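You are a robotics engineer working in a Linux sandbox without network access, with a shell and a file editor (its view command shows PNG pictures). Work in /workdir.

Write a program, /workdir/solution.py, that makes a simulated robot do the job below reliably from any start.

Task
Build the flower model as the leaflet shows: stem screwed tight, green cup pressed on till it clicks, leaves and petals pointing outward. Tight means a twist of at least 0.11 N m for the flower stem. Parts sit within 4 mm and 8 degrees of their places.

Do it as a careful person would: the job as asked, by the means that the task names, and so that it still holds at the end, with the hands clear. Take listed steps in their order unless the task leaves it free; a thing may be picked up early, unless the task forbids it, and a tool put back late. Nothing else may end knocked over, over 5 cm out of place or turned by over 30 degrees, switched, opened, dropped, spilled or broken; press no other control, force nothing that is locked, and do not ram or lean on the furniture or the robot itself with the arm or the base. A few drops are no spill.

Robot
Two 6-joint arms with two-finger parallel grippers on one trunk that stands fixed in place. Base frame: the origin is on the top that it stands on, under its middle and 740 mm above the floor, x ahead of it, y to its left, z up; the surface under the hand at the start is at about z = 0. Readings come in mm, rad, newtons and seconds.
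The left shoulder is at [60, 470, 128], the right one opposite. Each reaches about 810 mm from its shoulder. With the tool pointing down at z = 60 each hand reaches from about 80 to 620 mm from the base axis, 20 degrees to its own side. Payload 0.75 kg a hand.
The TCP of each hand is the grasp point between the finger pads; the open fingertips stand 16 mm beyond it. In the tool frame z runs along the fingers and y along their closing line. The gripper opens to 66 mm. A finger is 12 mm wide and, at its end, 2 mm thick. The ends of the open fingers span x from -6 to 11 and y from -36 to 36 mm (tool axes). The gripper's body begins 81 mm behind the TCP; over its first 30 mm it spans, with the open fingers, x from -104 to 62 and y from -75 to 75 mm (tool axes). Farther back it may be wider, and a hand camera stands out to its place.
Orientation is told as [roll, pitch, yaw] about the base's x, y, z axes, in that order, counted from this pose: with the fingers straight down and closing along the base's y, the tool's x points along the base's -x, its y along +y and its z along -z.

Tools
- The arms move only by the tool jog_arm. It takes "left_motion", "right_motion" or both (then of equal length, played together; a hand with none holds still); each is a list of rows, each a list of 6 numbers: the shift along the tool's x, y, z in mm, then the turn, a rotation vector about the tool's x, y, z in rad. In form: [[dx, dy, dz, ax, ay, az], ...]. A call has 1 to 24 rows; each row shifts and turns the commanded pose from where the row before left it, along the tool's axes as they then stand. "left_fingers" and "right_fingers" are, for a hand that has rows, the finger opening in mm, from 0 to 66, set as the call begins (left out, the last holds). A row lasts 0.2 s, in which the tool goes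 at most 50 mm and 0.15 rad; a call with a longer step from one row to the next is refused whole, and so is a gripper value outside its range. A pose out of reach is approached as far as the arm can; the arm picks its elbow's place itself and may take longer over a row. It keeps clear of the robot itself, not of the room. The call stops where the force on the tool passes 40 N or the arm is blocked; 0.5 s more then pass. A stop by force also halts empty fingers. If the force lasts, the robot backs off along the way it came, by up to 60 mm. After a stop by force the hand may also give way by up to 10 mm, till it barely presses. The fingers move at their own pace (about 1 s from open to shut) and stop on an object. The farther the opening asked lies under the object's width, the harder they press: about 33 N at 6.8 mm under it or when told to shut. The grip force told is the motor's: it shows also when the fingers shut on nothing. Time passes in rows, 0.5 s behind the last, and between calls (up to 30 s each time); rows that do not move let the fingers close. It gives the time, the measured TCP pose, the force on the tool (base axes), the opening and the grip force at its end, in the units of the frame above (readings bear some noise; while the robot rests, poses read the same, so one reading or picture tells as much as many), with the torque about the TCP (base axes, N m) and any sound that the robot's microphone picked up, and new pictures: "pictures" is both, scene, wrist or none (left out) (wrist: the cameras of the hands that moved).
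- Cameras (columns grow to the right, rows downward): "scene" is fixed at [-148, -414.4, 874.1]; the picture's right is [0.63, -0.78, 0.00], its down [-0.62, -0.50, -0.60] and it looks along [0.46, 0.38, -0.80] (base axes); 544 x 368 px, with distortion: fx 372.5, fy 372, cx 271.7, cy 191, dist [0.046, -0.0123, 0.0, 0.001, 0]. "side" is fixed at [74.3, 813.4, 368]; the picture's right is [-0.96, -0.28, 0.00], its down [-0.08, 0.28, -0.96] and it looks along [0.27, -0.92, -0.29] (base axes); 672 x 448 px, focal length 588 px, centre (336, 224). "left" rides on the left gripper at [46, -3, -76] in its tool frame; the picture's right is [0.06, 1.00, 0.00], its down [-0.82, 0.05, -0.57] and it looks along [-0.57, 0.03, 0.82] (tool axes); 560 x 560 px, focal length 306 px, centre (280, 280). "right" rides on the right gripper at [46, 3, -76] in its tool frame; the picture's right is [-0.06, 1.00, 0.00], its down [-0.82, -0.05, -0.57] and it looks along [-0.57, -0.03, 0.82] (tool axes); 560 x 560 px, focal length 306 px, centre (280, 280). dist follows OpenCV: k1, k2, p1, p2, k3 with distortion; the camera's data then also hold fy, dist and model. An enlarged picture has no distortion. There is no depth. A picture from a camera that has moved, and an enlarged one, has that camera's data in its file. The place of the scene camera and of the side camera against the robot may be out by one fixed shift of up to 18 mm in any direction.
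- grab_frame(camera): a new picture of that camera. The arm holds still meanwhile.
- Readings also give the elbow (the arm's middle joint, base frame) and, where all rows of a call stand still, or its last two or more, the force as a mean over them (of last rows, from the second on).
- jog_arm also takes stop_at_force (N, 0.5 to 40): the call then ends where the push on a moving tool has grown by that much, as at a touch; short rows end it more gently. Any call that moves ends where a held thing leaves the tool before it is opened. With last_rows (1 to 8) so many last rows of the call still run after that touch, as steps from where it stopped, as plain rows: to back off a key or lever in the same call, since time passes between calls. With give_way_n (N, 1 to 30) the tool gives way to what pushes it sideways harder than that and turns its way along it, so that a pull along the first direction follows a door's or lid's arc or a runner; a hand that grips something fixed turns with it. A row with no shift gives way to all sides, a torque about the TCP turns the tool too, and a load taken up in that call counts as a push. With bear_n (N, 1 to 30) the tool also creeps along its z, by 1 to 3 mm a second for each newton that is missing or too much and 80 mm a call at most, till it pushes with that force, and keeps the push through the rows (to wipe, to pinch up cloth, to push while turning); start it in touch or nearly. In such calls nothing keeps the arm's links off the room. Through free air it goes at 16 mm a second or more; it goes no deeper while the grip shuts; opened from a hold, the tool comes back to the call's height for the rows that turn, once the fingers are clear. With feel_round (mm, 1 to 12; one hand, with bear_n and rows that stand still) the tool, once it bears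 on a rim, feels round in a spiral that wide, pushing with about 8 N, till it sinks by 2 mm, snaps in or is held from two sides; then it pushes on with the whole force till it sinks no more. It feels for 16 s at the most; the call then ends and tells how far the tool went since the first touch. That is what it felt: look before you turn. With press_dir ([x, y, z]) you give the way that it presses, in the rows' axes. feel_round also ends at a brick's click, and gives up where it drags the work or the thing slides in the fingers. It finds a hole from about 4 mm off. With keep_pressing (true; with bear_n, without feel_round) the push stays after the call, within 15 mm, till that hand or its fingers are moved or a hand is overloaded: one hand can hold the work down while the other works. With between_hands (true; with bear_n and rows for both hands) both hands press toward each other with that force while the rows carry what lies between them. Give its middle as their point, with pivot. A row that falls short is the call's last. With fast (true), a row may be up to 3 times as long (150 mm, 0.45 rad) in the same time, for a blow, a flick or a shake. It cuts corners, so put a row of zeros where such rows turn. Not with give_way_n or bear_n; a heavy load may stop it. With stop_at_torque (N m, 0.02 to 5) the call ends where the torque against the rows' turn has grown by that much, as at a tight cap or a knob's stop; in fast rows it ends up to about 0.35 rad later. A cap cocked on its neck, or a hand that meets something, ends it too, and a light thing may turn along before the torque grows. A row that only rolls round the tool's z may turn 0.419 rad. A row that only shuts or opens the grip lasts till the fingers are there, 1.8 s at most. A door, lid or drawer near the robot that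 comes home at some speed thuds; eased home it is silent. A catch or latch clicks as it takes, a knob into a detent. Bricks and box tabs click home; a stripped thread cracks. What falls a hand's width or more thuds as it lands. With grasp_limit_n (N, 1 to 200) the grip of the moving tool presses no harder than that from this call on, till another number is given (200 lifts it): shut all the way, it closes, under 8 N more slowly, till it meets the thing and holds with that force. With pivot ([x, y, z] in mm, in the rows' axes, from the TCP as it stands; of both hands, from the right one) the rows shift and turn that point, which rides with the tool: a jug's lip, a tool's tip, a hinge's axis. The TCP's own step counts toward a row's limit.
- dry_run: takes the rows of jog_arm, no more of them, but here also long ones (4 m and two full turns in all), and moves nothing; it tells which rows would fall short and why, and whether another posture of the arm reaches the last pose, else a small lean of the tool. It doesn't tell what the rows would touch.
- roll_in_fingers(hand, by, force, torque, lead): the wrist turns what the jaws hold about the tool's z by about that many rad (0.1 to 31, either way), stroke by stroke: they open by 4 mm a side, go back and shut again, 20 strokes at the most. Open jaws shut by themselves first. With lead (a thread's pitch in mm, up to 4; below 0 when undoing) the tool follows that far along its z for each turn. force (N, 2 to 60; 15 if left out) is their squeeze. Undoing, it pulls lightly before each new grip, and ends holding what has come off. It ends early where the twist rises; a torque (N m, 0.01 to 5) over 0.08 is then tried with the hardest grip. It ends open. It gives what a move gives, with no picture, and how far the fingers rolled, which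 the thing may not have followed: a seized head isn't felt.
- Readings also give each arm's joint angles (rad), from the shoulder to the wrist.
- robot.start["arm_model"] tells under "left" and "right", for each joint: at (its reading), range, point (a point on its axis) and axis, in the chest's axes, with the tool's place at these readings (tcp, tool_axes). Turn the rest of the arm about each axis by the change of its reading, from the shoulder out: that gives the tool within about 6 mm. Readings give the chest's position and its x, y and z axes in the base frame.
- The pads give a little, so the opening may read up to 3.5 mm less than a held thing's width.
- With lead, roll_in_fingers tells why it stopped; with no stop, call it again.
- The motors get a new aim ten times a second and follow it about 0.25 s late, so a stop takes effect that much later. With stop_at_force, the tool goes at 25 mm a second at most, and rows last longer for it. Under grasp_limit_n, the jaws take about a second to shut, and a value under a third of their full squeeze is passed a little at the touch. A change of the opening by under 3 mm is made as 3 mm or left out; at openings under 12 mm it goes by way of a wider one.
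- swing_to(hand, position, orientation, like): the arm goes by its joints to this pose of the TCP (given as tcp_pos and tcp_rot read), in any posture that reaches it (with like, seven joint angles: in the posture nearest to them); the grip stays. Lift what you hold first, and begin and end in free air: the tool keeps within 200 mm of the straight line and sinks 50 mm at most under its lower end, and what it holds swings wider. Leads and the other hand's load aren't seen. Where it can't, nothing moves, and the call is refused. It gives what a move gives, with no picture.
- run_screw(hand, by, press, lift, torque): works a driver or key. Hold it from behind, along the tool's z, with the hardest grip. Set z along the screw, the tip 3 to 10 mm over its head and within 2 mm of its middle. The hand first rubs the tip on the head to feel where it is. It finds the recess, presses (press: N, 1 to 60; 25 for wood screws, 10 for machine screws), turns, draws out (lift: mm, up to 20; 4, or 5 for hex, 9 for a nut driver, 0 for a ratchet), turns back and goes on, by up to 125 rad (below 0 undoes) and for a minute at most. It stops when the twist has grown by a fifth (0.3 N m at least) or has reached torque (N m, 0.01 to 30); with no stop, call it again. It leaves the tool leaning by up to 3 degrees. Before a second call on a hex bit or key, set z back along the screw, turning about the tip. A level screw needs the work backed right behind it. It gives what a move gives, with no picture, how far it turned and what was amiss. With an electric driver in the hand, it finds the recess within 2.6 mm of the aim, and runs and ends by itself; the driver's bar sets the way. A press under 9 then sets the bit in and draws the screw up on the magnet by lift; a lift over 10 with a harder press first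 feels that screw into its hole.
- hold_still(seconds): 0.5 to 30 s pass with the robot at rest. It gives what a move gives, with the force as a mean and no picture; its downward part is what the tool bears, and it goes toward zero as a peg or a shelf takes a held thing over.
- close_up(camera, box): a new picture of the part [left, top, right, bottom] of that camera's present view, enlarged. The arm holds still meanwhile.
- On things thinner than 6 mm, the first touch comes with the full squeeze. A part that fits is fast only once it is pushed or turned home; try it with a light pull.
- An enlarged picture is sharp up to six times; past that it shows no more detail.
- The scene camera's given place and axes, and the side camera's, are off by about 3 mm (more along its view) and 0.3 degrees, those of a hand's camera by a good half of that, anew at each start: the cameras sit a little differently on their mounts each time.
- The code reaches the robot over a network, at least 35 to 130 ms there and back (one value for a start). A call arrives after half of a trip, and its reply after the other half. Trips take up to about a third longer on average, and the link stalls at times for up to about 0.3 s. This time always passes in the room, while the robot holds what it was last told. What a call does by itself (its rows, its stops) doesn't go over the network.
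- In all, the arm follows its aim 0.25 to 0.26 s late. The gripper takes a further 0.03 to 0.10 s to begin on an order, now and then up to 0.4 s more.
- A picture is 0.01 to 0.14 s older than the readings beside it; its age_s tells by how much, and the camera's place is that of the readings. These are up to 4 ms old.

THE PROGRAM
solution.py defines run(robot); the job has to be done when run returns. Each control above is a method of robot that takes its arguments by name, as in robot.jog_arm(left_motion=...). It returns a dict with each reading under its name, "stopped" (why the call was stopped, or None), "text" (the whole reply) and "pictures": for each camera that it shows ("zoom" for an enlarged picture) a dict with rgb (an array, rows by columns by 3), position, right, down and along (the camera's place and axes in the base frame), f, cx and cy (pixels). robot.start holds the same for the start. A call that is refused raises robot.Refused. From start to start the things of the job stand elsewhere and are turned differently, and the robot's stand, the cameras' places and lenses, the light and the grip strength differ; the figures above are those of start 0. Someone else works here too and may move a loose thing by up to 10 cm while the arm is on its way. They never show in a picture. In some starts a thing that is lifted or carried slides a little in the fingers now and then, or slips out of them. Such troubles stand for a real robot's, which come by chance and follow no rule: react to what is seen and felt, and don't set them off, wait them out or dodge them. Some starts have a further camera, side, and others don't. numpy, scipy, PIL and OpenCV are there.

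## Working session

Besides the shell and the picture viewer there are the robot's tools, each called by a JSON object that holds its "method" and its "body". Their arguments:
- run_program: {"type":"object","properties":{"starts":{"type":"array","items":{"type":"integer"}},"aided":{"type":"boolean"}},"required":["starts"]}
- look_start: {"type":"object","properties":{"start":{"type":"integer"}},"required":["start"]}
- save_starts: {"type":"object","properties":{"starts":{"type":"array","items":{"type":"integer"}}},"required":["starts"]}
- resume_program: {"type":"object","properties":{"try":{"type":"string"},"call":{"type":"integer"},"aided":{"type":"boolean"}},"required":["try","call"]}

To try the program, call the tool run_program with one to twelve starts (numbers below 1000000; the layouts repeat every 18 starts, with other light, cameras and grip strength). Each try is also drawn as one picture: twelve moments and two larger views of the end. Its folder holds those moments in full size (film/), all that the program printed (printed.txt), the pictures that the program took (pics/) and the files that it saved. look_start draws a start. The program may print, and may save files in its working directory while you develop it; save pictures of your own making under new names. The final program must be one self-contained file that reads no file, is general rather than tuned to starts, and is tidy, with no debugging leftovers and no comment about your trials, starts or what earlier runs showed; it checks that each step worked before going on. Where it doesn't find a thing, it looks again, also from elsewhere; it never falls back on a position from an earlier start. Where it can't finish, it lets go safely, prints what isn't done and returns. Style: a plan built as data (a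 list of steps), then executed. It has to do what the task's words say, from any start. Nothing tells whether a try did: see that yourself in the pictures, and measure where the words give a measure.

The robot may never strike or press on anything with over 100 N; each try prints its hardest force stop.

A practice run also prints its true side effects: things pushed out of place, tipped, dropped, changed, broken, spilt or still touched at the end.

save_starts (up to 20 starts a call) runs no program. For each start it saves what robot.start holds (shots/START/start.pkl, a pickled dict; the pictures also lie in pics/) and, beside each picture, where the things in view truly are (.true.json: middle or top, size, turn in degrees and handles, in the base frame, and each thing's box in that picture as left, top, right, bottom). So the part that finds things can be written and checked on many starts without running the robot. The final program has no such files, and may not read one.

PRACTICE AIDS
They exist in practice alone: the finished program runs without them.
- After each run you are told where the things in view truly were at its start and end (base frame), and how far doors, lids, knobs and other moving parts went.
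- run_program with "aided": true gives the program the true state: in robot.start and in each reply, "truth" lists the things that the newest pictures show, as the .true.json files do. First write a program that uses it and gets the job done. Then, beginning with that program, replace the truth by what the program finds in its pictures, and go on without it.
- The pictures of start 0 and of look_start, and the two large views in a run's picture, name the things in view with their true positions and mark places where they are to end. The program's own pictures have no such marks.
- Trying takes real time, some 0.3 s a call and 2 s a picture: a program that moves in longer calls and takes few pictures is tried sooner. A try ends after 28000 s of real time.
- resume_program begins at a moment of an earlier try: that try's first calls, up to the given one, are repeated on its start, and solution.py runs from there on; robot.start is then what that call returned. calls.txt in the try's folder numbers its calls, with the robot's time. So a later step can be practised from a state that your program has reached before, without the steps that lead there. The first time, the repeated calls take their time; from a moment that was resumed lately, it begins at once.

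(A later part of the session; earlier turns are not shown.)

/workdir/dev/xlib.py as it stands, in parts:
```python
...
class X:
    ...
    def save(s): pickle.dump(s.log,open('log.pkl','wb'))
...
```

{"method": "run_program", "body": {"starts": [233,218,219,220,221,222,223,224,225,226,227,228]}}

```text
start 233: the program ran to its end; ended at 1066 s after 803 calls; force stops 0; side effects: none; picture: runs/095_start233/film.png
truly, at the start (base frame, mm): flower model base middle [263.0, 36.0, 26.0], turned -171.0 degrees; model petal middle [203.0, 389.0, 11.0], turned -54.0 degrees; model petal middle [328.0, 335.0, 35.0], turned -89.0 degrees; model petal middle [523.0, 321.0, 4.0], turned 113.0 degrees; model petal middle [286.0, 214.0, 35.0], turned -89.0 degrees; model petal middle [376.0, 216.0, 35.0], turned -89.0 degrees; model leaf middle [523.0, -363.0, 3.0], turned 29.0 degrees; model leaf middle [393.0, -288.0, 41.0], turned -89.0 degrees; model stamen middle [248.0, -146.0, 44.0], turned -89.0 degrees; model stamen middle [249.0, -188.0, 44.0], turned -89.0 degrees; model stamen middle [250.0, -230.0, 44.0], turned -89.0 degrees; model stamen middle [251.0, -272.0, 44.0], turned -89.0 degrees; model stamen middle [252.0, -314.0, 44.0], turned -89.0 degrees; model pistil middle [325.0, -347.0, 47.0], turned -175.0 degrees; flower stem middle [301.0, -180.0, 67.0], turned -89.0 degrees; sepal cup middle [394.0, -142.0, 34.0], turned -89.0 degrees
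truly, at the end (base frame, mm): flower model base middle [263.0, 36.0, 26.0], turned -171.0 degrees; model petal middle [199.0, 102.0, 184.0], turned 134.0 degrees; model petal middle [180.0, -4.0, 184.0], turned -154.0 degrees; model petal middle [276.0, -55.0, 184.0], turned -82.0 degrees; model petal middle [354.0, 21.0, 184.0], turned -10.0 degrees; model petal middle [306.0, 118.0, 185.0], turned 62.0 degrees; model leaf middle [179.0, 53.0, 50.0], turned 169.0 degrees; model leaf middle [338.0, 77.0, 50.0], turned 29.0 degrees; model stamen middle [294.0, 51.0, 194.0], turned -123.0 degrees; model stamen middle [287.0, 11.0, 194.0], turned -43.0 degrees; model stamen middle [247.0, 5.0, 194.0], turned -71.0 degrees; model stamen middle [230.0, 42.0, 194.0], turned -147.0 degrees; model stamen middle [258.0, 69.0, 194.0], turned 100.0 degrees; model pistil middle [263.0, 36.0, 213.0], turned -132.0 degrees; flower stem middle [263.0, 36.0, 91.0], turned -74.0 degrees; sepal cup middle [256.0, 37.0, 163.0], turned -100.0 degrees
put in leaf 2: the leaf is not where it was
The flower is built.

start 218: the program ran to its end; ended at 998 s after 770 calls; force stops 0; side effects: none; picture: runs/095_start218/film.png
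truly, at the start (base frame, mm): flower model base middle [289.0, 104.0, 26.0], turned -88.0 degrees; model petal middle [181.0, 284.0, 8.0], turned 15.0 degrees; model petal middle [321.0, 423.0, 10.0], turned -93.0 degrees; model petal middle [430.0, 384.0, 35.0], turned -90.0 degrees; model petal middle [300.0, 264.0, 35.0], turned -90.0 degrees; model petal middle [390.0, 264.0, 35.0], turned -90.0 degrees; model leaf middle [460.0, -240.0, 41.0], turned -90.0 degrees; model leaf middle [355.0, -308.0, 7.0], turned 41.0 degrees; model stamen middle [253.0, -95.0, 44.0], turned -90.0 degrees; model stamen middle [253.0, -137.0, 44.0], turned -90.0 degrees; model stamen middle [253.0, -179.0, 44.0], turned -90.0 degrees; model stamen middle [253.0, -221.0, 44.0], turned -90.0 degrees; model stamen middle [253.0, -263.0, 44.0], turned -90.0 degrees; model pistil middle [244.0, -45.0, 47.0], turned 159.0 degrees; flower stem middle [305.0, -130.0, 67.0], turned -90.0 degrees; sepal cup middle [406.0, -68.0, 34.0], turned 1.0 degrees
truly, at the end (base frame, mm): flower model base middle [289.0, 104.0, 26.0], turned -88.0 degrees; model petal middle [319.0, 16.0, 184.0], turned -71.0 degrees; model petal middle [215.0, 48.0, 183.0], turned -143.0 degrees; model petal middle [315.0, 192.0, 186.0], turned 73.0 degrees; model petal middle [212.0, 156.0, 184.0], turned 145.0 degrees; model petal middle [381.0, 105.0, 186.0], turned 1.0 degrees; model leaf middle [262.0, 23.0, 50.0], turned -108.0 degrees; model leaf middle [258.0, 184.0, 50.0], turned 112.0 degrees; model stamen middle [315.0, 124.0, 195.0], turned -137.0 degrees; model stamen middle [277.0, 135.0, 195.0], turned -101.0 degrees; model stamen middle [316.0, 84.0, 194.0], turned 40.0 degrees; model stamen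 middle [254.0, 102.0, 194.0], turned 17.0 degrees; model stamen middle [278.0, 71.0, 194.0], turned -14.0 degrees; model pistil middle [288.0, 103.0, 213.0], turned -2.0 degrees; flower stem middle [289.0, 104.0, 91.0], turned -70.0 degrees; sepal cup middle [287.0, 97.0, 163.0], turned -17.0 degrees
The flower is built.

start 219: the program ran to its end; ended at 1083 s after 829 calls; force stops 0; side effects: none; picture: runs/095_start219/film.png
truly, at the start (base frame, mm): flower model base middle [306.0, -46.0, 26.0], turned -90.0 degrees; model petal middle [194.0, 283.0, 8.0], turned -30.0 degrees; model petal middle [339.0, 347.0, 11.0], turned -37.0 degrees; model petal middle [485.0, 361.0, 8.0], turned -89.0 degrees; model petal middle [189.0, 155.0, 8.0], turned 30.0 degrees; model petal middle [386.0, 148.0, 35.0], turned -90.0 degrees; model leaf middle [457.0, -356.0, 41.0], turned -90.0 degrees; model leaf middle [392.0, -357.0, 41.0], turned -90.0 degrees; model stamen middle [250.0, -211.0, 44.0], turned -90.0 degrees; model stamen middle [250.0, -253.0, 44.0], turned -90.0 degrees; model stamen middle [250.0, -295.0, 44.0], turned -90.0 degrees; model stamen middle [250.0, -337.0, 44.0], turned -90.0 degrees; model stamen middle [250.0, -379.0, 44.0], turned -90.0 degrees; model pistil middle [251.0, -158.0, 47.0], turned 36.0 degrees; flower stem middle [302.0, -246.0, 67.0], turned -90.0 degrees; sepal cup middle [396.0, -211.0, 34.0], turned -90.0 degrees
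truly, at the end (base frame, mm): flower model base middle [307.0, -46.0, 26.0], turned -90.0 degrees; model petal middle [332.0, -135.0, 184.0], turned -74.0 degrees; model petal middle [233.0, 10.0, 184.0], turned 142.0 degrees; model petal middle [398.0, -49.0, 186.0], turned -2.0 degrees; model petal middle [337.0, 41.0, 186.0], turned 70.0 degrees; model petal middle [230.0, -98.0, 183.0], turned -146.0 degrees; model leaf middle [277.0, 35.0, 50.0], turned 110.0 degrees; model leaf middle [277.0, -126.0, 50.0], turned -110.0 degrees; model stamen middle [294.0, -79.0, 194.0], turned -142.0 degrees; model stamen middle [334.0, -28.0, 195.0], turned -85.0 degrees; model stamen middle [272.0, -45.0, 194.0], turned -122.0 degrees; model stamen middle [333.0, -67.0, 194.0], turned -7.0 degrees; model stamen middle [296.0, -14.0, 195.0], turned -14.0 degrees; model pistil middle [305.0, -47.0, 213.0], turned -128.0 degrees; flower stem middle [307.0, -46.0, 91.0], turned -66.0 degrees; sepal cup middle [299.0, -46.0, 163.0], turned -92.0 degrees
put in petal 5: the petal sits wrongly in the fingers
The flower is built.

start 220: the program ran to its end; ended at 1011 s after 779 calls; force stops 0; side effects: none; picture: runs/095_start220/film.png
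truly, at the start (base frame, mm): flower model base middle [323.0, -3.0, 26.0], turned -19.0 degrees; model petal middle [203.0, 331.0, 6.0], turned -112.0 degrees; model petal middle [345.0, 284.0, 35.0], turned -90.0 degrees; model petal middle [467.0, 305.0, 15.0], turned 155.0 degrees; model petal middle [300.0, 164.0, 35.0], turned -90.0 degrees; model petal middle [390.0, 164.0, 35.0], turned -90.0 degrees; model leaf middle [460.0, -340.0, 41.0], turned -90.0 degrees; model leaf middle [395.0, -340.0, 41.0], turned -90.0 degrees; model stamen middle [253.0, -195.0, 44.0], turned -90.0 degrees; model stamen middle [253.0, -237.0, 44.0], turned -90.0 degrees; model stamen middle [253.0, -279.0, 44.0], turned -90.0 degrees; model stamen middle [253.0, -321.0, 44.0], turned -90.0 degrees; model stamen middle [253.0, -363.0, 44.0], turned -90.0 degrees; model pistil middle [295.0, -384.0, 47.0], turned -88.0 degrees; flower stem middle [305.0, -230.0, 67.0], turned -90.0 degrees; sepal cup middle [400.0, -195.0, 34.0], turned -90.0 degrees
truly, at the end (base frame, mm): flower model base middle [323.0, -2.0, 26.0], turned -19.0 degrees; model petal middle [352.0, 85.0, 184.0], turned 72.0 degrees; model petal middle [351.0, -90.0, 184.0], turned -72.0 degrees; model petal middle [248.0, 52.0, 184.0], turned 144.0 degrees; model petal middle [415.0, -2.0, 184.0], turned 0.0 degrees; model petal middle [249.0, -57.0, 184.0], turned -144.0 degrees; model leaf middle [238.0, -4.0, 50.0], turned -179.0 degrees; model leaf middle [390.0, -56.0, 50.0], turned -39.0 degrees; model stamen middle [351.0, 17.0, 194.0], turned 71.0 degrees; model stamen middle [289.0, -2.0, 194.0], turned -104.0 degrees; model stamen middle [351.0, -23.0, 194.0], turned 9.0 degrees; model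 stamen middle [312.0, -35.0, 194.0], turned -63.0 degrees; model stamen middle [313.0, 30.0, 194.0], turned 108.0 degrees; model pistil middle [323.0, -2.0, 213.0], turned 0.0 degrees; flower stem middle [323.0, -2.0, 91.0], turned -77.0 degrees; sepal cup middle [316.0, -2.0, 163.0], turned -90.0 degrees
The flower is built.

start 221: the program ran to its end; ended at 1036 s after 769 calls; force stops 0; side effects: none; picture: runs/095_start221/film.png
truly, at the start (base frame, mm): flower model base middle [311.0, 26.0, 26.0], turned 9.0 degrees; model petal middle [180.0, 285.0, 8.0], turned 2.0 degrees; model petal middle [342.0, 288.0, 35.0], turned -90.0 degrees; model petal middle [482.0, 376.0, 4.0], turned 173.0 degrees; model petal middle [296.0, 168.0, 35.0], turned -90.0 degrees; model petal middle [386.0, 168.0, 35.0], turned -90.0 degrees; model leaf middle [478.0, -401.0, 7.0], turned 84.0 degrees; model leaf middle [389.0, -336.0, 41.0], turned -90.0 degrees; model stamen middle [248.0, -191.0, 44.0], turned -90.0 degrees; model stamen middle [248.0, -233.0, 44.0], turned -90.0 degrees; model stamen middle [247.0, -275.0, 44.0], turned -90.0 degrees; model stamen middle [247.0, -317.0, 44.0], turned -90.0 degrees; model stamen middle [247.0, -359.0, 44.0], turned -90.0 degrees; model pistil middle [188.0, -254.0, 47.0], turned -133.0 degrees; flower stem middle [300.0, -226.0, 67.0], turned -90.0 degrees; sepal cup middle [394.0, -191.0, 34.0], turned -90.0 degrees
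truly, at the end (base frame, mm): flower model base middle [311.0, 26.0, 26.0], turned 9.0 degrees; model petal middle [378.0, -38.0, 184.0], turned -43.0 degrees; model petal middle [272.0, -58.0, 183.0], turned -115.0 degrees; model petal middle [392.0, 69.0, 185.0], turned 29.0 degrees; model petal middle [219.0, 37.0, 184.0], turned 173.0 degrees; model petal middle [293.0, 116.0, 185.0], turned 101.0 degrees; model leaf middle [395.0, 9.0, 50.0], turned -11.0 degrees; model leaf middle [236.0, -16.0, 50.0], turned -151.0 degrees; model stamen middle [325.0, 56.0, 195.0], turned -115.0 degrees; model stamen middle [344.0, 21.0, 194.0], turned 69.0 degrees; model stamen middle [286.0, 49.0, 194.0], turned -26.0 degrees; model stamen middle [281.0, 8.0, 194.0], turned -80.0 degrees; model stamen middle [317.0, -8.0, 194.0], turned -49.0 degrees; model pistil middle [310.0, 25.0, 213.0], turned -120.0 degrees; flower stem middle [311.0, 26.0, 91.0], turned -70.0 degrees; sepal cup middle [304.0, 22.0, 163.0], turned -61.0 degrees
The flower is built.

start 222: the program ran to its end; ended at 983 s after 752 calls; force stops 0; side effects: none; picture: runs/095_start222/film.png
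truly, at the start (base frame, mm): flower model base middle [224.0, 14.0, 26.0], turned 87.0 degrees; model petal middle [20.0, 270.0, 4.0], turned -89.0 degrees; model petal middle [228.0, 347.0, 13.0], turned -110.0 degrees; model petal middle [378.0, 303.0, 35.0], turned -90.0 degrees; model petal middle [249.0, 183.0, 35.0], turned -90.0 degrees; model petal middle [339.0, 183.0, 35.0], turned -90.0 degrees; model leaf middle [409.0, -322.0, 41.0], turned -90.0 degrees; model leaf middle [344.0, -322.0, 41.0], turned -90.0 degrees; model stamen middle [202.0, -176.0, 44.0], turned -90.0 degrees; model stamen middle [202.0, -218.0, 44.0], turned -90.0 degrees; model stamen middle [202.0, -260.0, 44.0], turned -90.0 degrees; model stamen middle [202.0, -302.0, 44.0], turned -90.0 degrees; model stamen middle [202.0, -344.0, 44.0], turned -90.0 degrees; model pistil middle [146.0, -268.0, 47.0], turned 33.0 degrees; flower stem middle [254.0, -211.0, 67.0], turned -90.0 degrees; sepal cup middle [348.0, -176.0, 34.0], turned -90.0 degrees
truly, at the end (base frame, mm): flower model base middle [225.0, 12.0, 26.0], turned 85.0 degrees; model petal middle [295.0, -48.0, 184.0], turned -40.0 degrees; model petal middle [189.0, -73.0, 184.0], turned -112.0 degrees; model petal middle [303.0, 60.0, 184.0], turned 32.0 degrees; model petal middle [133.0, 19.0, 184.0], turned 176.0 degrees; model petal middle [203.0, 101.0, 185.0], turned 104.0 degrees; model leaf middle [260.0, 90.0, 50.0], turned 65.0 degrees; model leaf middle [247.0, -71.0, 50.0], turned -75.0 degrees; model stamen middle [258.0, 9.0, 194.0], turned -57.0 degrees; model stamen middle [237.0, 43.0, 194.0], turned -81.0 degrees; model stamen middle [199.0, 33.0, 194.0], turned -39.0 degrees; model stamen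 middle [195.0, -7.0, 194.0], turned -146.0 degrees; model stamen middle [232.0, -22.0, 194.0], turned -108.0 degrees; model pistil middle [224.0, 11.0, 213.0], turned 99.0 degrees; flower stem middle [225.0, 12.0, 91.0], turned -82.0 degrees; sepal cup middle [218.0, 8.0, 163.0], turned -58.0 degrees
The flower is built.

start 223: the program ran to its end; ended at 1012 s after 779 calls; force stops 0; side effects: none; picture: runs/095_start223/film.png
truly, at the start (base frame, mm): flower model base middle [271.0, -22.0, 26.0], turned -19.0 degrees; model petal middle [194.0, 219.0, 8.0], turned -5.0 degrees; model petal middle [345.0, 284.0, 35.0], turned -90.0 degrees; model petal middle [496.0, 319.0, 5.0], turned 106.0 degrees; model petal middle [300.0, 164.0, 35.0], turned -90.0 degrees; model petal middle [390.0, 164.0, 35.0], turned -90.0 degrees; model leaf middle [460.0, -340.0, 41.0], turned -90.0 degrees; model leaf middle [395.0, -340.0, 41.0], turned -90.0 degrees; model stamen middle [253.0, -195.0, 44.0], turned -90.0 degrees; model stamen middle [253.0, -237.0, 44.0], turned -90.0 degrees; model stamen middle [253.0, -279.0, 44.0], turned -90.0 degrees; model stamen middle [253.0, -321.0, 44.0], turned -90.0 degrees; model stamen middle [253.0, -363.0, 44.0], turned -90.0 degrees; model pistil middle [220.0, -485.0, 11.0], turned -174.0 degrees; flower stem middle [305.0, -230.0, 67.0], turned -90.0 degrees; sepal cup middle [400.0, -195.0, 34.0], turned -90.0 degrees
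truly, at the end (base frame, mm): flower model base middle [271.0, -22.0, 26.0], turned -19.0 degrees; model petal middle [299.0, -110.0, 184.0], turned -72.0 degrees; model petal middle [196.0, -76.0, 184.0], turned -144.0 degrees; model petal middle [363.0, -22.0, 185.0], turned 0.0 degrees; model petal middle [300.0, 65.0, 185.0], turned 72.0 degrees; model petal middle [197.0, 33.0, 184.0], turned 144.0 degrees; model leaf middle [185.0, -23.0, 50.0], turned -179.0 degrees; model leaf middle [337.0, -77.0, 50.0], turned -39.0 degrees; model stamen middle [259.0, -55.0, 194.0], turned -120.0 degrees; model stamen middle [236.0, -22.0, 194.0], turned -76.0 degrees; model stamen middle [298.0, -43.0, 194.0], turned -20.0 degrees; model stamen middle [260.0, 10.0, 194.0], turned -42.0 degrees; model stamen middle [298.0, -3.0, 194.0], turned -85.0 degrees; model pistil middle [270.0, -23.0, 213.0], turned 109.0 degrees; flower stem middle [271.0, -22.0, 91.0], turned -56.0 degrees; sepal cup middle [263.0, -22.0, 163.0], turned -90.0 degrees
The flower is built.

start 224: the program ran to its end; ended at 1028 s after 776 calls; force stops 0; side effects: none; picture: runs/095_start224/film.png
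truly, at the start (base frame, mm): flower model base middle [338.0, 14.0, 26.0], turned -179.0 degrees; model petal middle [244.0, 300.0, 35.0], turned -90.0 degrees; model petal middle [199.0, 155.0, 8.0], turned -4.0 degrees; model petal middle [493.0, 365.0, 4.0], turned 142.0 degrees; model petal middle [284.0, 180.0, 35.0], turned -90.0 degrees; model petal middle [374.0, 180.0, 35.0], turned -90.0 degrees; model leaf middle [444.0, -324.0, 41.0], turned -90.0 degrees; model leaf middle [379.0, -324.0, 41.0], turned -90.0 degrees; model stamen middle [237.0, -179.0, 44.0], turned -90.0 degrees; model stamen middle [237.0, -221.0, 44.0], turned -90.0 degrees; model stamen middle [237.0, -263.0, 44.0], turned -90.0 degrees; model stamen middle [237.0, -305.0, 44.0], turned -90.0 degrees; model stamen middle [237.0, -347.0, 44.0], turned -90.0 degrees; model pistil middle [199.0, -183.0, 47.0], turned 52.0 degrees; flower stem middle [289.0, -214.0, 67.0], turned -90.0 degrees; sepal cup middle [384.0, -179.0, 34.0], turned -90.0 degrees
truly, at the end (base frame, mm): flower model base middle [339.0, 12.0, 26.0], turned 178.0 degrees; model petal middle [286.0, 87.0, 186.0], turned 125.0 degrees; model petal middle [336.0, -81.0, 182.0], turned -91.0 degrees; model petal middle [425.0, -19.0, 185.0], turned -19.0 degrees; model petal middle [250.0, -16.0, 183.0], turned -163.0 degrees; model petal middle [394.0, 84.0, 187.0], turned 53.0 degrees; model leaf middle [259.0, 44.0, 50.0], turned 158.0 degrees; model leaf middle [420.0, 39.0, 50.0], turned 18.0 degrees; model stamen middle [370.0, 20.0, 195.0], turned -148.0 degrees; model stamen middle [338.0, 45.0, 195.0], turned -91.0 degrees; model stamen middle [306.0, 22.0, 194.0], turned -142.0 degrees; model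 stamen middle [358.0, -17.0, 194.0], turned -75.0 degrees; model stamen middle [318.0, -17.0, 193.0], turned -67.0 degrees; model pistil middle [338.0, 10.0, 213.0], turned 90.0 degrees; flower stem middle [339.0, 12.0, 91.0], turned -99.0 degrees; sepal cup middle [334.0, 6.0, 163.0], turned -37.0 degrees
put in petal 3: the petal sits wrongly in the fingers
The flower is built.

start 225: the program ran to its end; ended at 1008 s after 768 calls; force stops 0; side effects: none; picture: runs/095_start225/film.png
truly, at the start (base frame, mm): flower model base middle [290.0, 113.0, 26.0], turned -91.0 degrees; model petal middle [223.0, 445.0, 7.0], turned -146.0 degrees; model petal middle [345.0, 384.0, 35.0], turned -90.0 degrees; model petal middle [430.0, 384.0, 35.0], turned -90.0 degrees; model petal middle [300.0, 264.0, 35.0], turned -90.0 degrees; model petal middle [390.0, 264.0, 35.0], turned -90.0 degrees; model leaf middle [460.0, -240.0, 41.0], turned -90.0 degrees; model leaf middle [188.0, -304.0, 3.0], turned -67.0 degrees; model stamen middle [253.0, -95.0, 44.0], turned -90.0 degrees; model stamen middle [253.0, -137.0, 44.0], turned -90.0 degrees; model stamen middle [253.0, -179.0, 44.0], turned -90.0 degrees; model stamen middle [253.0, -221.0, 44.0], turned -90.0 degrees; model stamen middle [253.0, -263.0, 44.0], turned -90.0 degrees; model pistil middle [331.0, -290.0, 47.0], turned 173.0 degrees; flower stem middle [305.0, -130.0, 67.0], turned -90.0 degrees; sepal cup middle [400.0, -95.0, 34.0], turned -90.0 degrees
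truly, at the end (base frame, mm): flower model base middle [290.0, 113.0, 26.0], turned -90.0 degrees; model petal middle [313.0, 201.0, 186.0], turned 76.0 degrees; model petal middle [382.0, 118.0, 185.0], turned 4.0 degrees; model petal middle [219.0, 53.0, 183.0], turned -140.0 degrees; model petal middle [212.0, 161.0, 184.0], turned 148.0 degrees; model petal middle [324.0, 26.0, 183.0], turned -68.0 degrees; model leaf middle [260.0, 33.0, 50.0], turned -110.0 degrees; model leaf middle [261.0, 193.0, 50.0], turned 110.0 degrees; model stamen middle [316.0, 134.0, 195.0], turned -170.0 degrees; model stamen middle [277.0, 144.0, 195.0], turned -98.0 degrees; model stamen middle [256.0, 109.0, 194.0], turned -39.0 degrees; model stamen middle [281.0, 79.0, 194.0], turned -138.0 degrees; model stamen middle [319.0, 94.0, 194.0], turned -148.0 degrees; model pistil middle [289.0, 112.0, 213.0], turned 105.0 degrees; flower stem middle [290.0, 113.0, 91.0], turned -88.0 degrees; sepal cup middle [283.0, 112.0, 163.0], turned -86.0 degrees
The flower is built.

start 226: the program ran to its end; ended at 1071 s after 794 calls; force stops 0; side effects: none; picture: runs/095_start226/film.png
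truly, at the start (base frame, mm): flower model base middle [363.0, 15.0, 26.0], turned -19.0 degrees; model petal middle [107.0, 178.0, 4.0], turned -91.0 degrees; model petal middle [345.0, 284.0, 35.0], turned -90.0 degrees; model petal middle [497.0, 357.0, 4.0], turned 118.0 degrees; model petal middle [300.0, 164.0, 35.0], turned -90.0 degrees; model petal middle [390.0, 164.0, 35.0], turned -90.0 degrees; model leaf middle [460.0, -340.0, 41.0], turned -90.0 degrees; model leaf middle [395.0, -340.0, 41.0], turned -90.0 degrees; model stamen middle [253.0, -195.0, 44.0], turned -90.0 degrees; model stamen middle [253.0, -237.0, 44.0], turned -90.0 degrees; model stamen middle [253.0, -279.0, 44.0], turned -90.0 degrees; model stamen middle [253.0, -321.0, 44.0], turned -90.0 degrees; model stamen middle [253.0, -363.0, 44.0], turned -90.0 degrees; model pistil middle [101.0, -333.0, 11.0], turned -88.0 degrees; flower stem middle [305.0, -230.0, 67.0], turned -90.0 degrees; sepal cup middle [400.0, -195.0, 34.0], turned -90.0 degrees
truly, at the end (base frame, mm): flower model base middle [358.0, 14.0, 26.0], turned -25.0 degrees; model petal middle [371.0, -78.0, 183.0], turned -82.0 degrees; model petal middle [275.0, -28.0, 183.0], turned -154.0 degrees; model petal middle [449.0, -3.0, 185.0], turned -10.0 degrees; model petal middle [401.0, 94.0, 186.0], turned 62.0 degrees; model petal middle [294.0, 79.0, 185.0], turned 134.0 degrees; model leaf middle [273.0, 20.0, 50.0], turned 175.0 degrees; model leaf middle [419.0, -47.0, 50.0], turned -45.0 degrees; model stamen middle [388.0, 28.0, 195.0], turned -153.0 degrees; model stamen middle [353.0, 47.0, 195.0], turned -118.0 degrees; model stamen middle [324.0, 18.0, 194.0], turned -92.0 degrees; model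 stamen middle [381.0, -11.0, 194.0], turned -54.0 degrees; model stamen middle [341.0, -17.0, 194.0], turned -56.0 degrees; model pistil middle [358.0, 12.0, 213.0], turned -177.0 degrees; flower stem middle [358.0, 14.0, 91.0], turned -95.0 degrees; sepal cup middle [351.0, 14.0, 163.0], turned -100.0 degrees
The flower is built.

start 227: the program ran to its end; ended at 908 s after 706 calls; force stops 0; side effects: none; picture: runs/095_start227/film.png
truly, at the start (base frame, mm): flower model base middle [258.0, 7.0, 26.0], turned 142.0 degrees; model petal middle [213.0, 323.0, 10.0], turned -83.0 degrees; model petal middle [320.0, 287.0, 35.0], turned -89.0 degrees; model petal middle [440.0, 357.0, 8.0], turned -52.0 degrees; model petal middle [277.0, 166.0, 35.0], turned -89.0 degrees; model petal middle [367.0, 168.0, 35.0], turned -89.0 degrees; model leaf middle [446.0, -335.0, 41.0], turned -89.0 degrees; model leaf middle [381.0, -336.0, 41.0], turned -89.0 degrees; model stamen middle [237.0, -193.0, 44.0], turned -89.0 degrees; model stamen middle [238.0, -235.0, 44.0], turned -89.0 degrees; model stamen middle [238.0, -277.0, 44.0], turned -89.0 degrees; model stamen middle [239.0, -319.0, 44.0], turned -89.0 degrees; model stamen middle [240.0, -361.0, 44.0], turned -89.0 degrees; model pistil middle [185.0, -251.0, 47.0], turned 131.0 degrees; flower stem middle [289.0, -228.0, 67.0], turned -89.0 degrees; sepal cup middle [383.0, -191.0, 34.0], turned -89.0 degrees
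truly, at the end (base frame, mm): flower model base middle [258.0, 7.0, 26.0], turned 142.0 degrees; model petal middle [262.0, 98.0, 185.0], turned 88.0 degrees; model petal middle [172.0, 38.0, 184.0], turned 160.0 degrees; model petal middle [310.0, -70.0, 184.0], turned -56.0 degrees; model petal middle [347.0, 32.0, 185.0], turned 16.0 degrees; model petal middle [201.0, -66.0, 184.0], turned -128.0 degrees; model leaf middle [339.0, -21.0, 50.0], turned -18.0 degrees; model leaf middle [213.0, 79.0, 50.0], turned 122.0 degrees; model stamen middle [225.0, -3.0, 194.0], turned -119.0 degrees; model stamen middle [256.0, -28.0, 194.0], turned -61.0 degrees; model stamen middle [239.0, 34.0, 194.0], turned -165.0 degrees; model stamen middle [290.0, -6.0, 194.0], turned 8.0 degrees; model stamen middle [279.0, 33.0, 194.0], turned -57.0 degrees; model pistil middle [258.0, 6.0, 213.0], turned 160.0 degrees; flower stem middle [258.0, 7.0, 91.0], turned -74.0 degrees; sepal cup middle [251.0, 4.0, 163.0], turned -74.0 degrees
The flower is built.

start 228: the program ran to its end; ended at 1029 s after 795 calls; force stops 0; side effects: none; picture: runs/095_start228/film.png
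truly, at the start (base frame, mm): flower model base middle [205.0, 15.0, 26.0], turned -87.0 degrees; model petal middle [210.0, 334.0, 35.0], turned -90.0 degrees; model petal middle [295.0, 334.0, 35.0], turned -90.0 degrees; model petal middle [448.0, 409.0, 4.0], turned 122.0 degrees; model petal middle [250.0, 214.0, 35.0], turned -90.0 degrees; model petal middle [340.0, 214.0, 35.0], turned -90.0 degrees; model leaf middle [410.0, -290.0, 41.0], turned -90.0 degrees; model leaf middle [345.0, -290.0, 41.0], turned -90.0 degrees; model stamen middle [203.0, -145.0, 44.0], turned -90.0 degrees; model stamen middle [203.0, -187.0, 44.0], turned -90.0 degrees; model stamen middle [203.0, -229.0, 44.0], turned -90.0 degrees; model stamen middle [203.0, -271.0, 44.0], turned -90.0 degrees; model stamen middle [203.0, -313.0, 44.0], turned -90.0 degrees; model pistil middle [221.0, -446.0, 11.0], turned 5.0 degrees; flower stem middle [255.0, -180.0, 67.0], turned -90.0 degrees; sepal cup middle [350.0, -145.0, 34.0], turned -90.0 degrees
truly, at the end (base frame, mm): flower model base middle [205.0, 15.0, 26.0], turned -88.0 degrees; model petal middle [130.0, 68.0, 185.0], turned 144.0 degrees; model petal middle [297.0, 15.0, 184.0], turned 0.0 degrees; model petal middle [234.0, -73.0, 183.0], turned -72.0 degrees; model petal middle [131.0, -40.0, 184.0], turned -144.0 degrees; model petal middle [233.0, 102.0, 185.0], turned 72.0 degrees; model leaf middle [180.0, -67.0, 50.0], turned -108.0 degrees; model leaf middle [173.0, 94.0, 50.0], turned 112.0 degrees; model stamen middle [194.0, -19.0, 194.0], turned -62.0 degrees; model stamen middle [195.0, 46.0, 195.0], turned -55.0 degrees; model stamen middle [171.0, 14.0, 194.0], turned -118.0 degrees; model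 stamen middle [233.0, -6.0, 194.0], turned -84.0 degrees; model stamen middle [233.0, 34.0, 194.0], turned -73.0 degrees; model pistil middle [205.0, 14.0, 213.0], turned -150.0 degrees; flower stem middle [205.0, 15.0, 91.0], turned -71.0 degrees; sepal cup middle [198.0, 14.0, 163.0], turned -90.0 degrees
The flower is built.
```

```bash
cd /workdir; cp solution.py dev/solution_095.py; cp -r src dev/src_095; ls runs/095_start233 runs/095_start233/film; python3 - <<'EOF'
from PIL import Image
import glob
print(Image.open('runs/095_start233/film.png').size)
for f in sorted(glob.glob('runs/095_start233/film/*'))[-3:]: print(f, Image.open(f).size if f.endswith('png') or f.endswith('jpg') else '')
EOF
ls dev | tr '\n' ' '
```

```text
runs/095_start233:
calls.txt
film
film.png
pics
printed.txt
solution.py

runs/095_start233/film:
00_0s.png
01_35s.png
02_73s.png
03_124s.png
04_182s.png
05_254s.png
06_353s.png
07_492s.png
08_646s.png
09_802s.png
10_937s.png
11_1066s.png
(1280, 1000)
runs/095_start233/film/09_802s.png (640, 400)
runs/095_start233/film/10_937s.png (640, 400)
runs/095_start233/film/11_1066s.png (640, 400)
__pycache__ cupm.py env.py err0.pkl err13.pkl err7.pkl exp.py exp_old.py hook.py ins.sh k.pkl last.sh leaf.pkl lg.py lv.sh m_base.py m_base2.py m_col.py m_cov.py m_cup.py m_err.py m_err2.py m_final.py m_fing.py m_foot.py m_fr.py m_gap.py m_k.py m_k2.py m_lag.py m_lay.py m_leaflet.py m_lean.py m_multi.py m_multi2.py m_petal.py m_rest.py m_rest2.py m_rests.py m_sc.py m_slide.py m_tilt.py m_tray.py m_tray2.py off.py petal.pkl petal2.pkl shapes0.py solution_080.py solution_090.py solution_093.py solution_095.py src_085 src_090 src_091 src_093 src_095 st_cal.pkl st_leaf.pkl st_stem.pkl sub.py sum.sh survey t_106.py t_124.py t_124b.py t_124c.py t_124d.py t_arm.py t_ex.py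 t_find.py t_flip.py t_fore.py t_grip.py t_hand.py t_ident.py t_ident2.py t_leaf.py t_leafclear.py t_level.py t_pass.py t_plan.py t_r157.py t_r193.py t_route.py t_slides.py t_stamen.py t_stamen2.py t_stamen3.py tw.sh views vis.py x_twist.py xlib.py 
```

View /workdir/runs/095_start233/film.png

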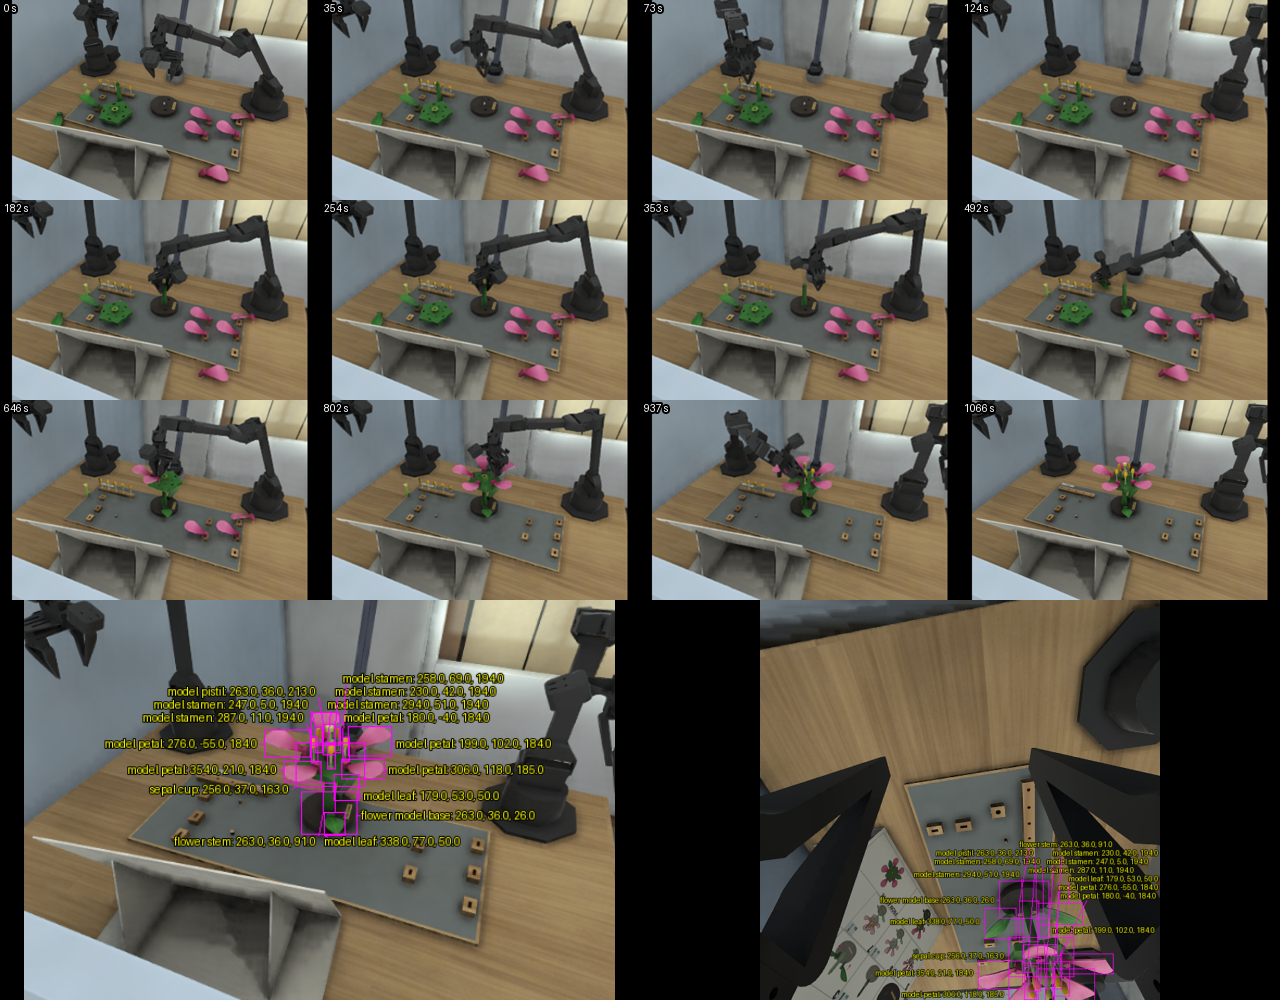

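```bash
cd /workdir; python3 - <<'EOF'
from PIL import Image, ImageDraw
import glob
ds=sorted(glob.glob('runs/095_start*'))
W,H=400,300
M=Image.new('RGB',(W*4,H*3))
for i,d in enumerate(ds):
    im=Image.open(sorted(glob.glob(d+'/film/*'))[-1]).convert('RGB').crop((120,40,520,340))
    ImageDraw.Draw(im).text((4,4),d[-3:],fill='yellow')
    M.paste(im,(i%4*W,i//4*H))
M.save('/tmp/ends095.png')
EOF
```

```text
(no output)
```

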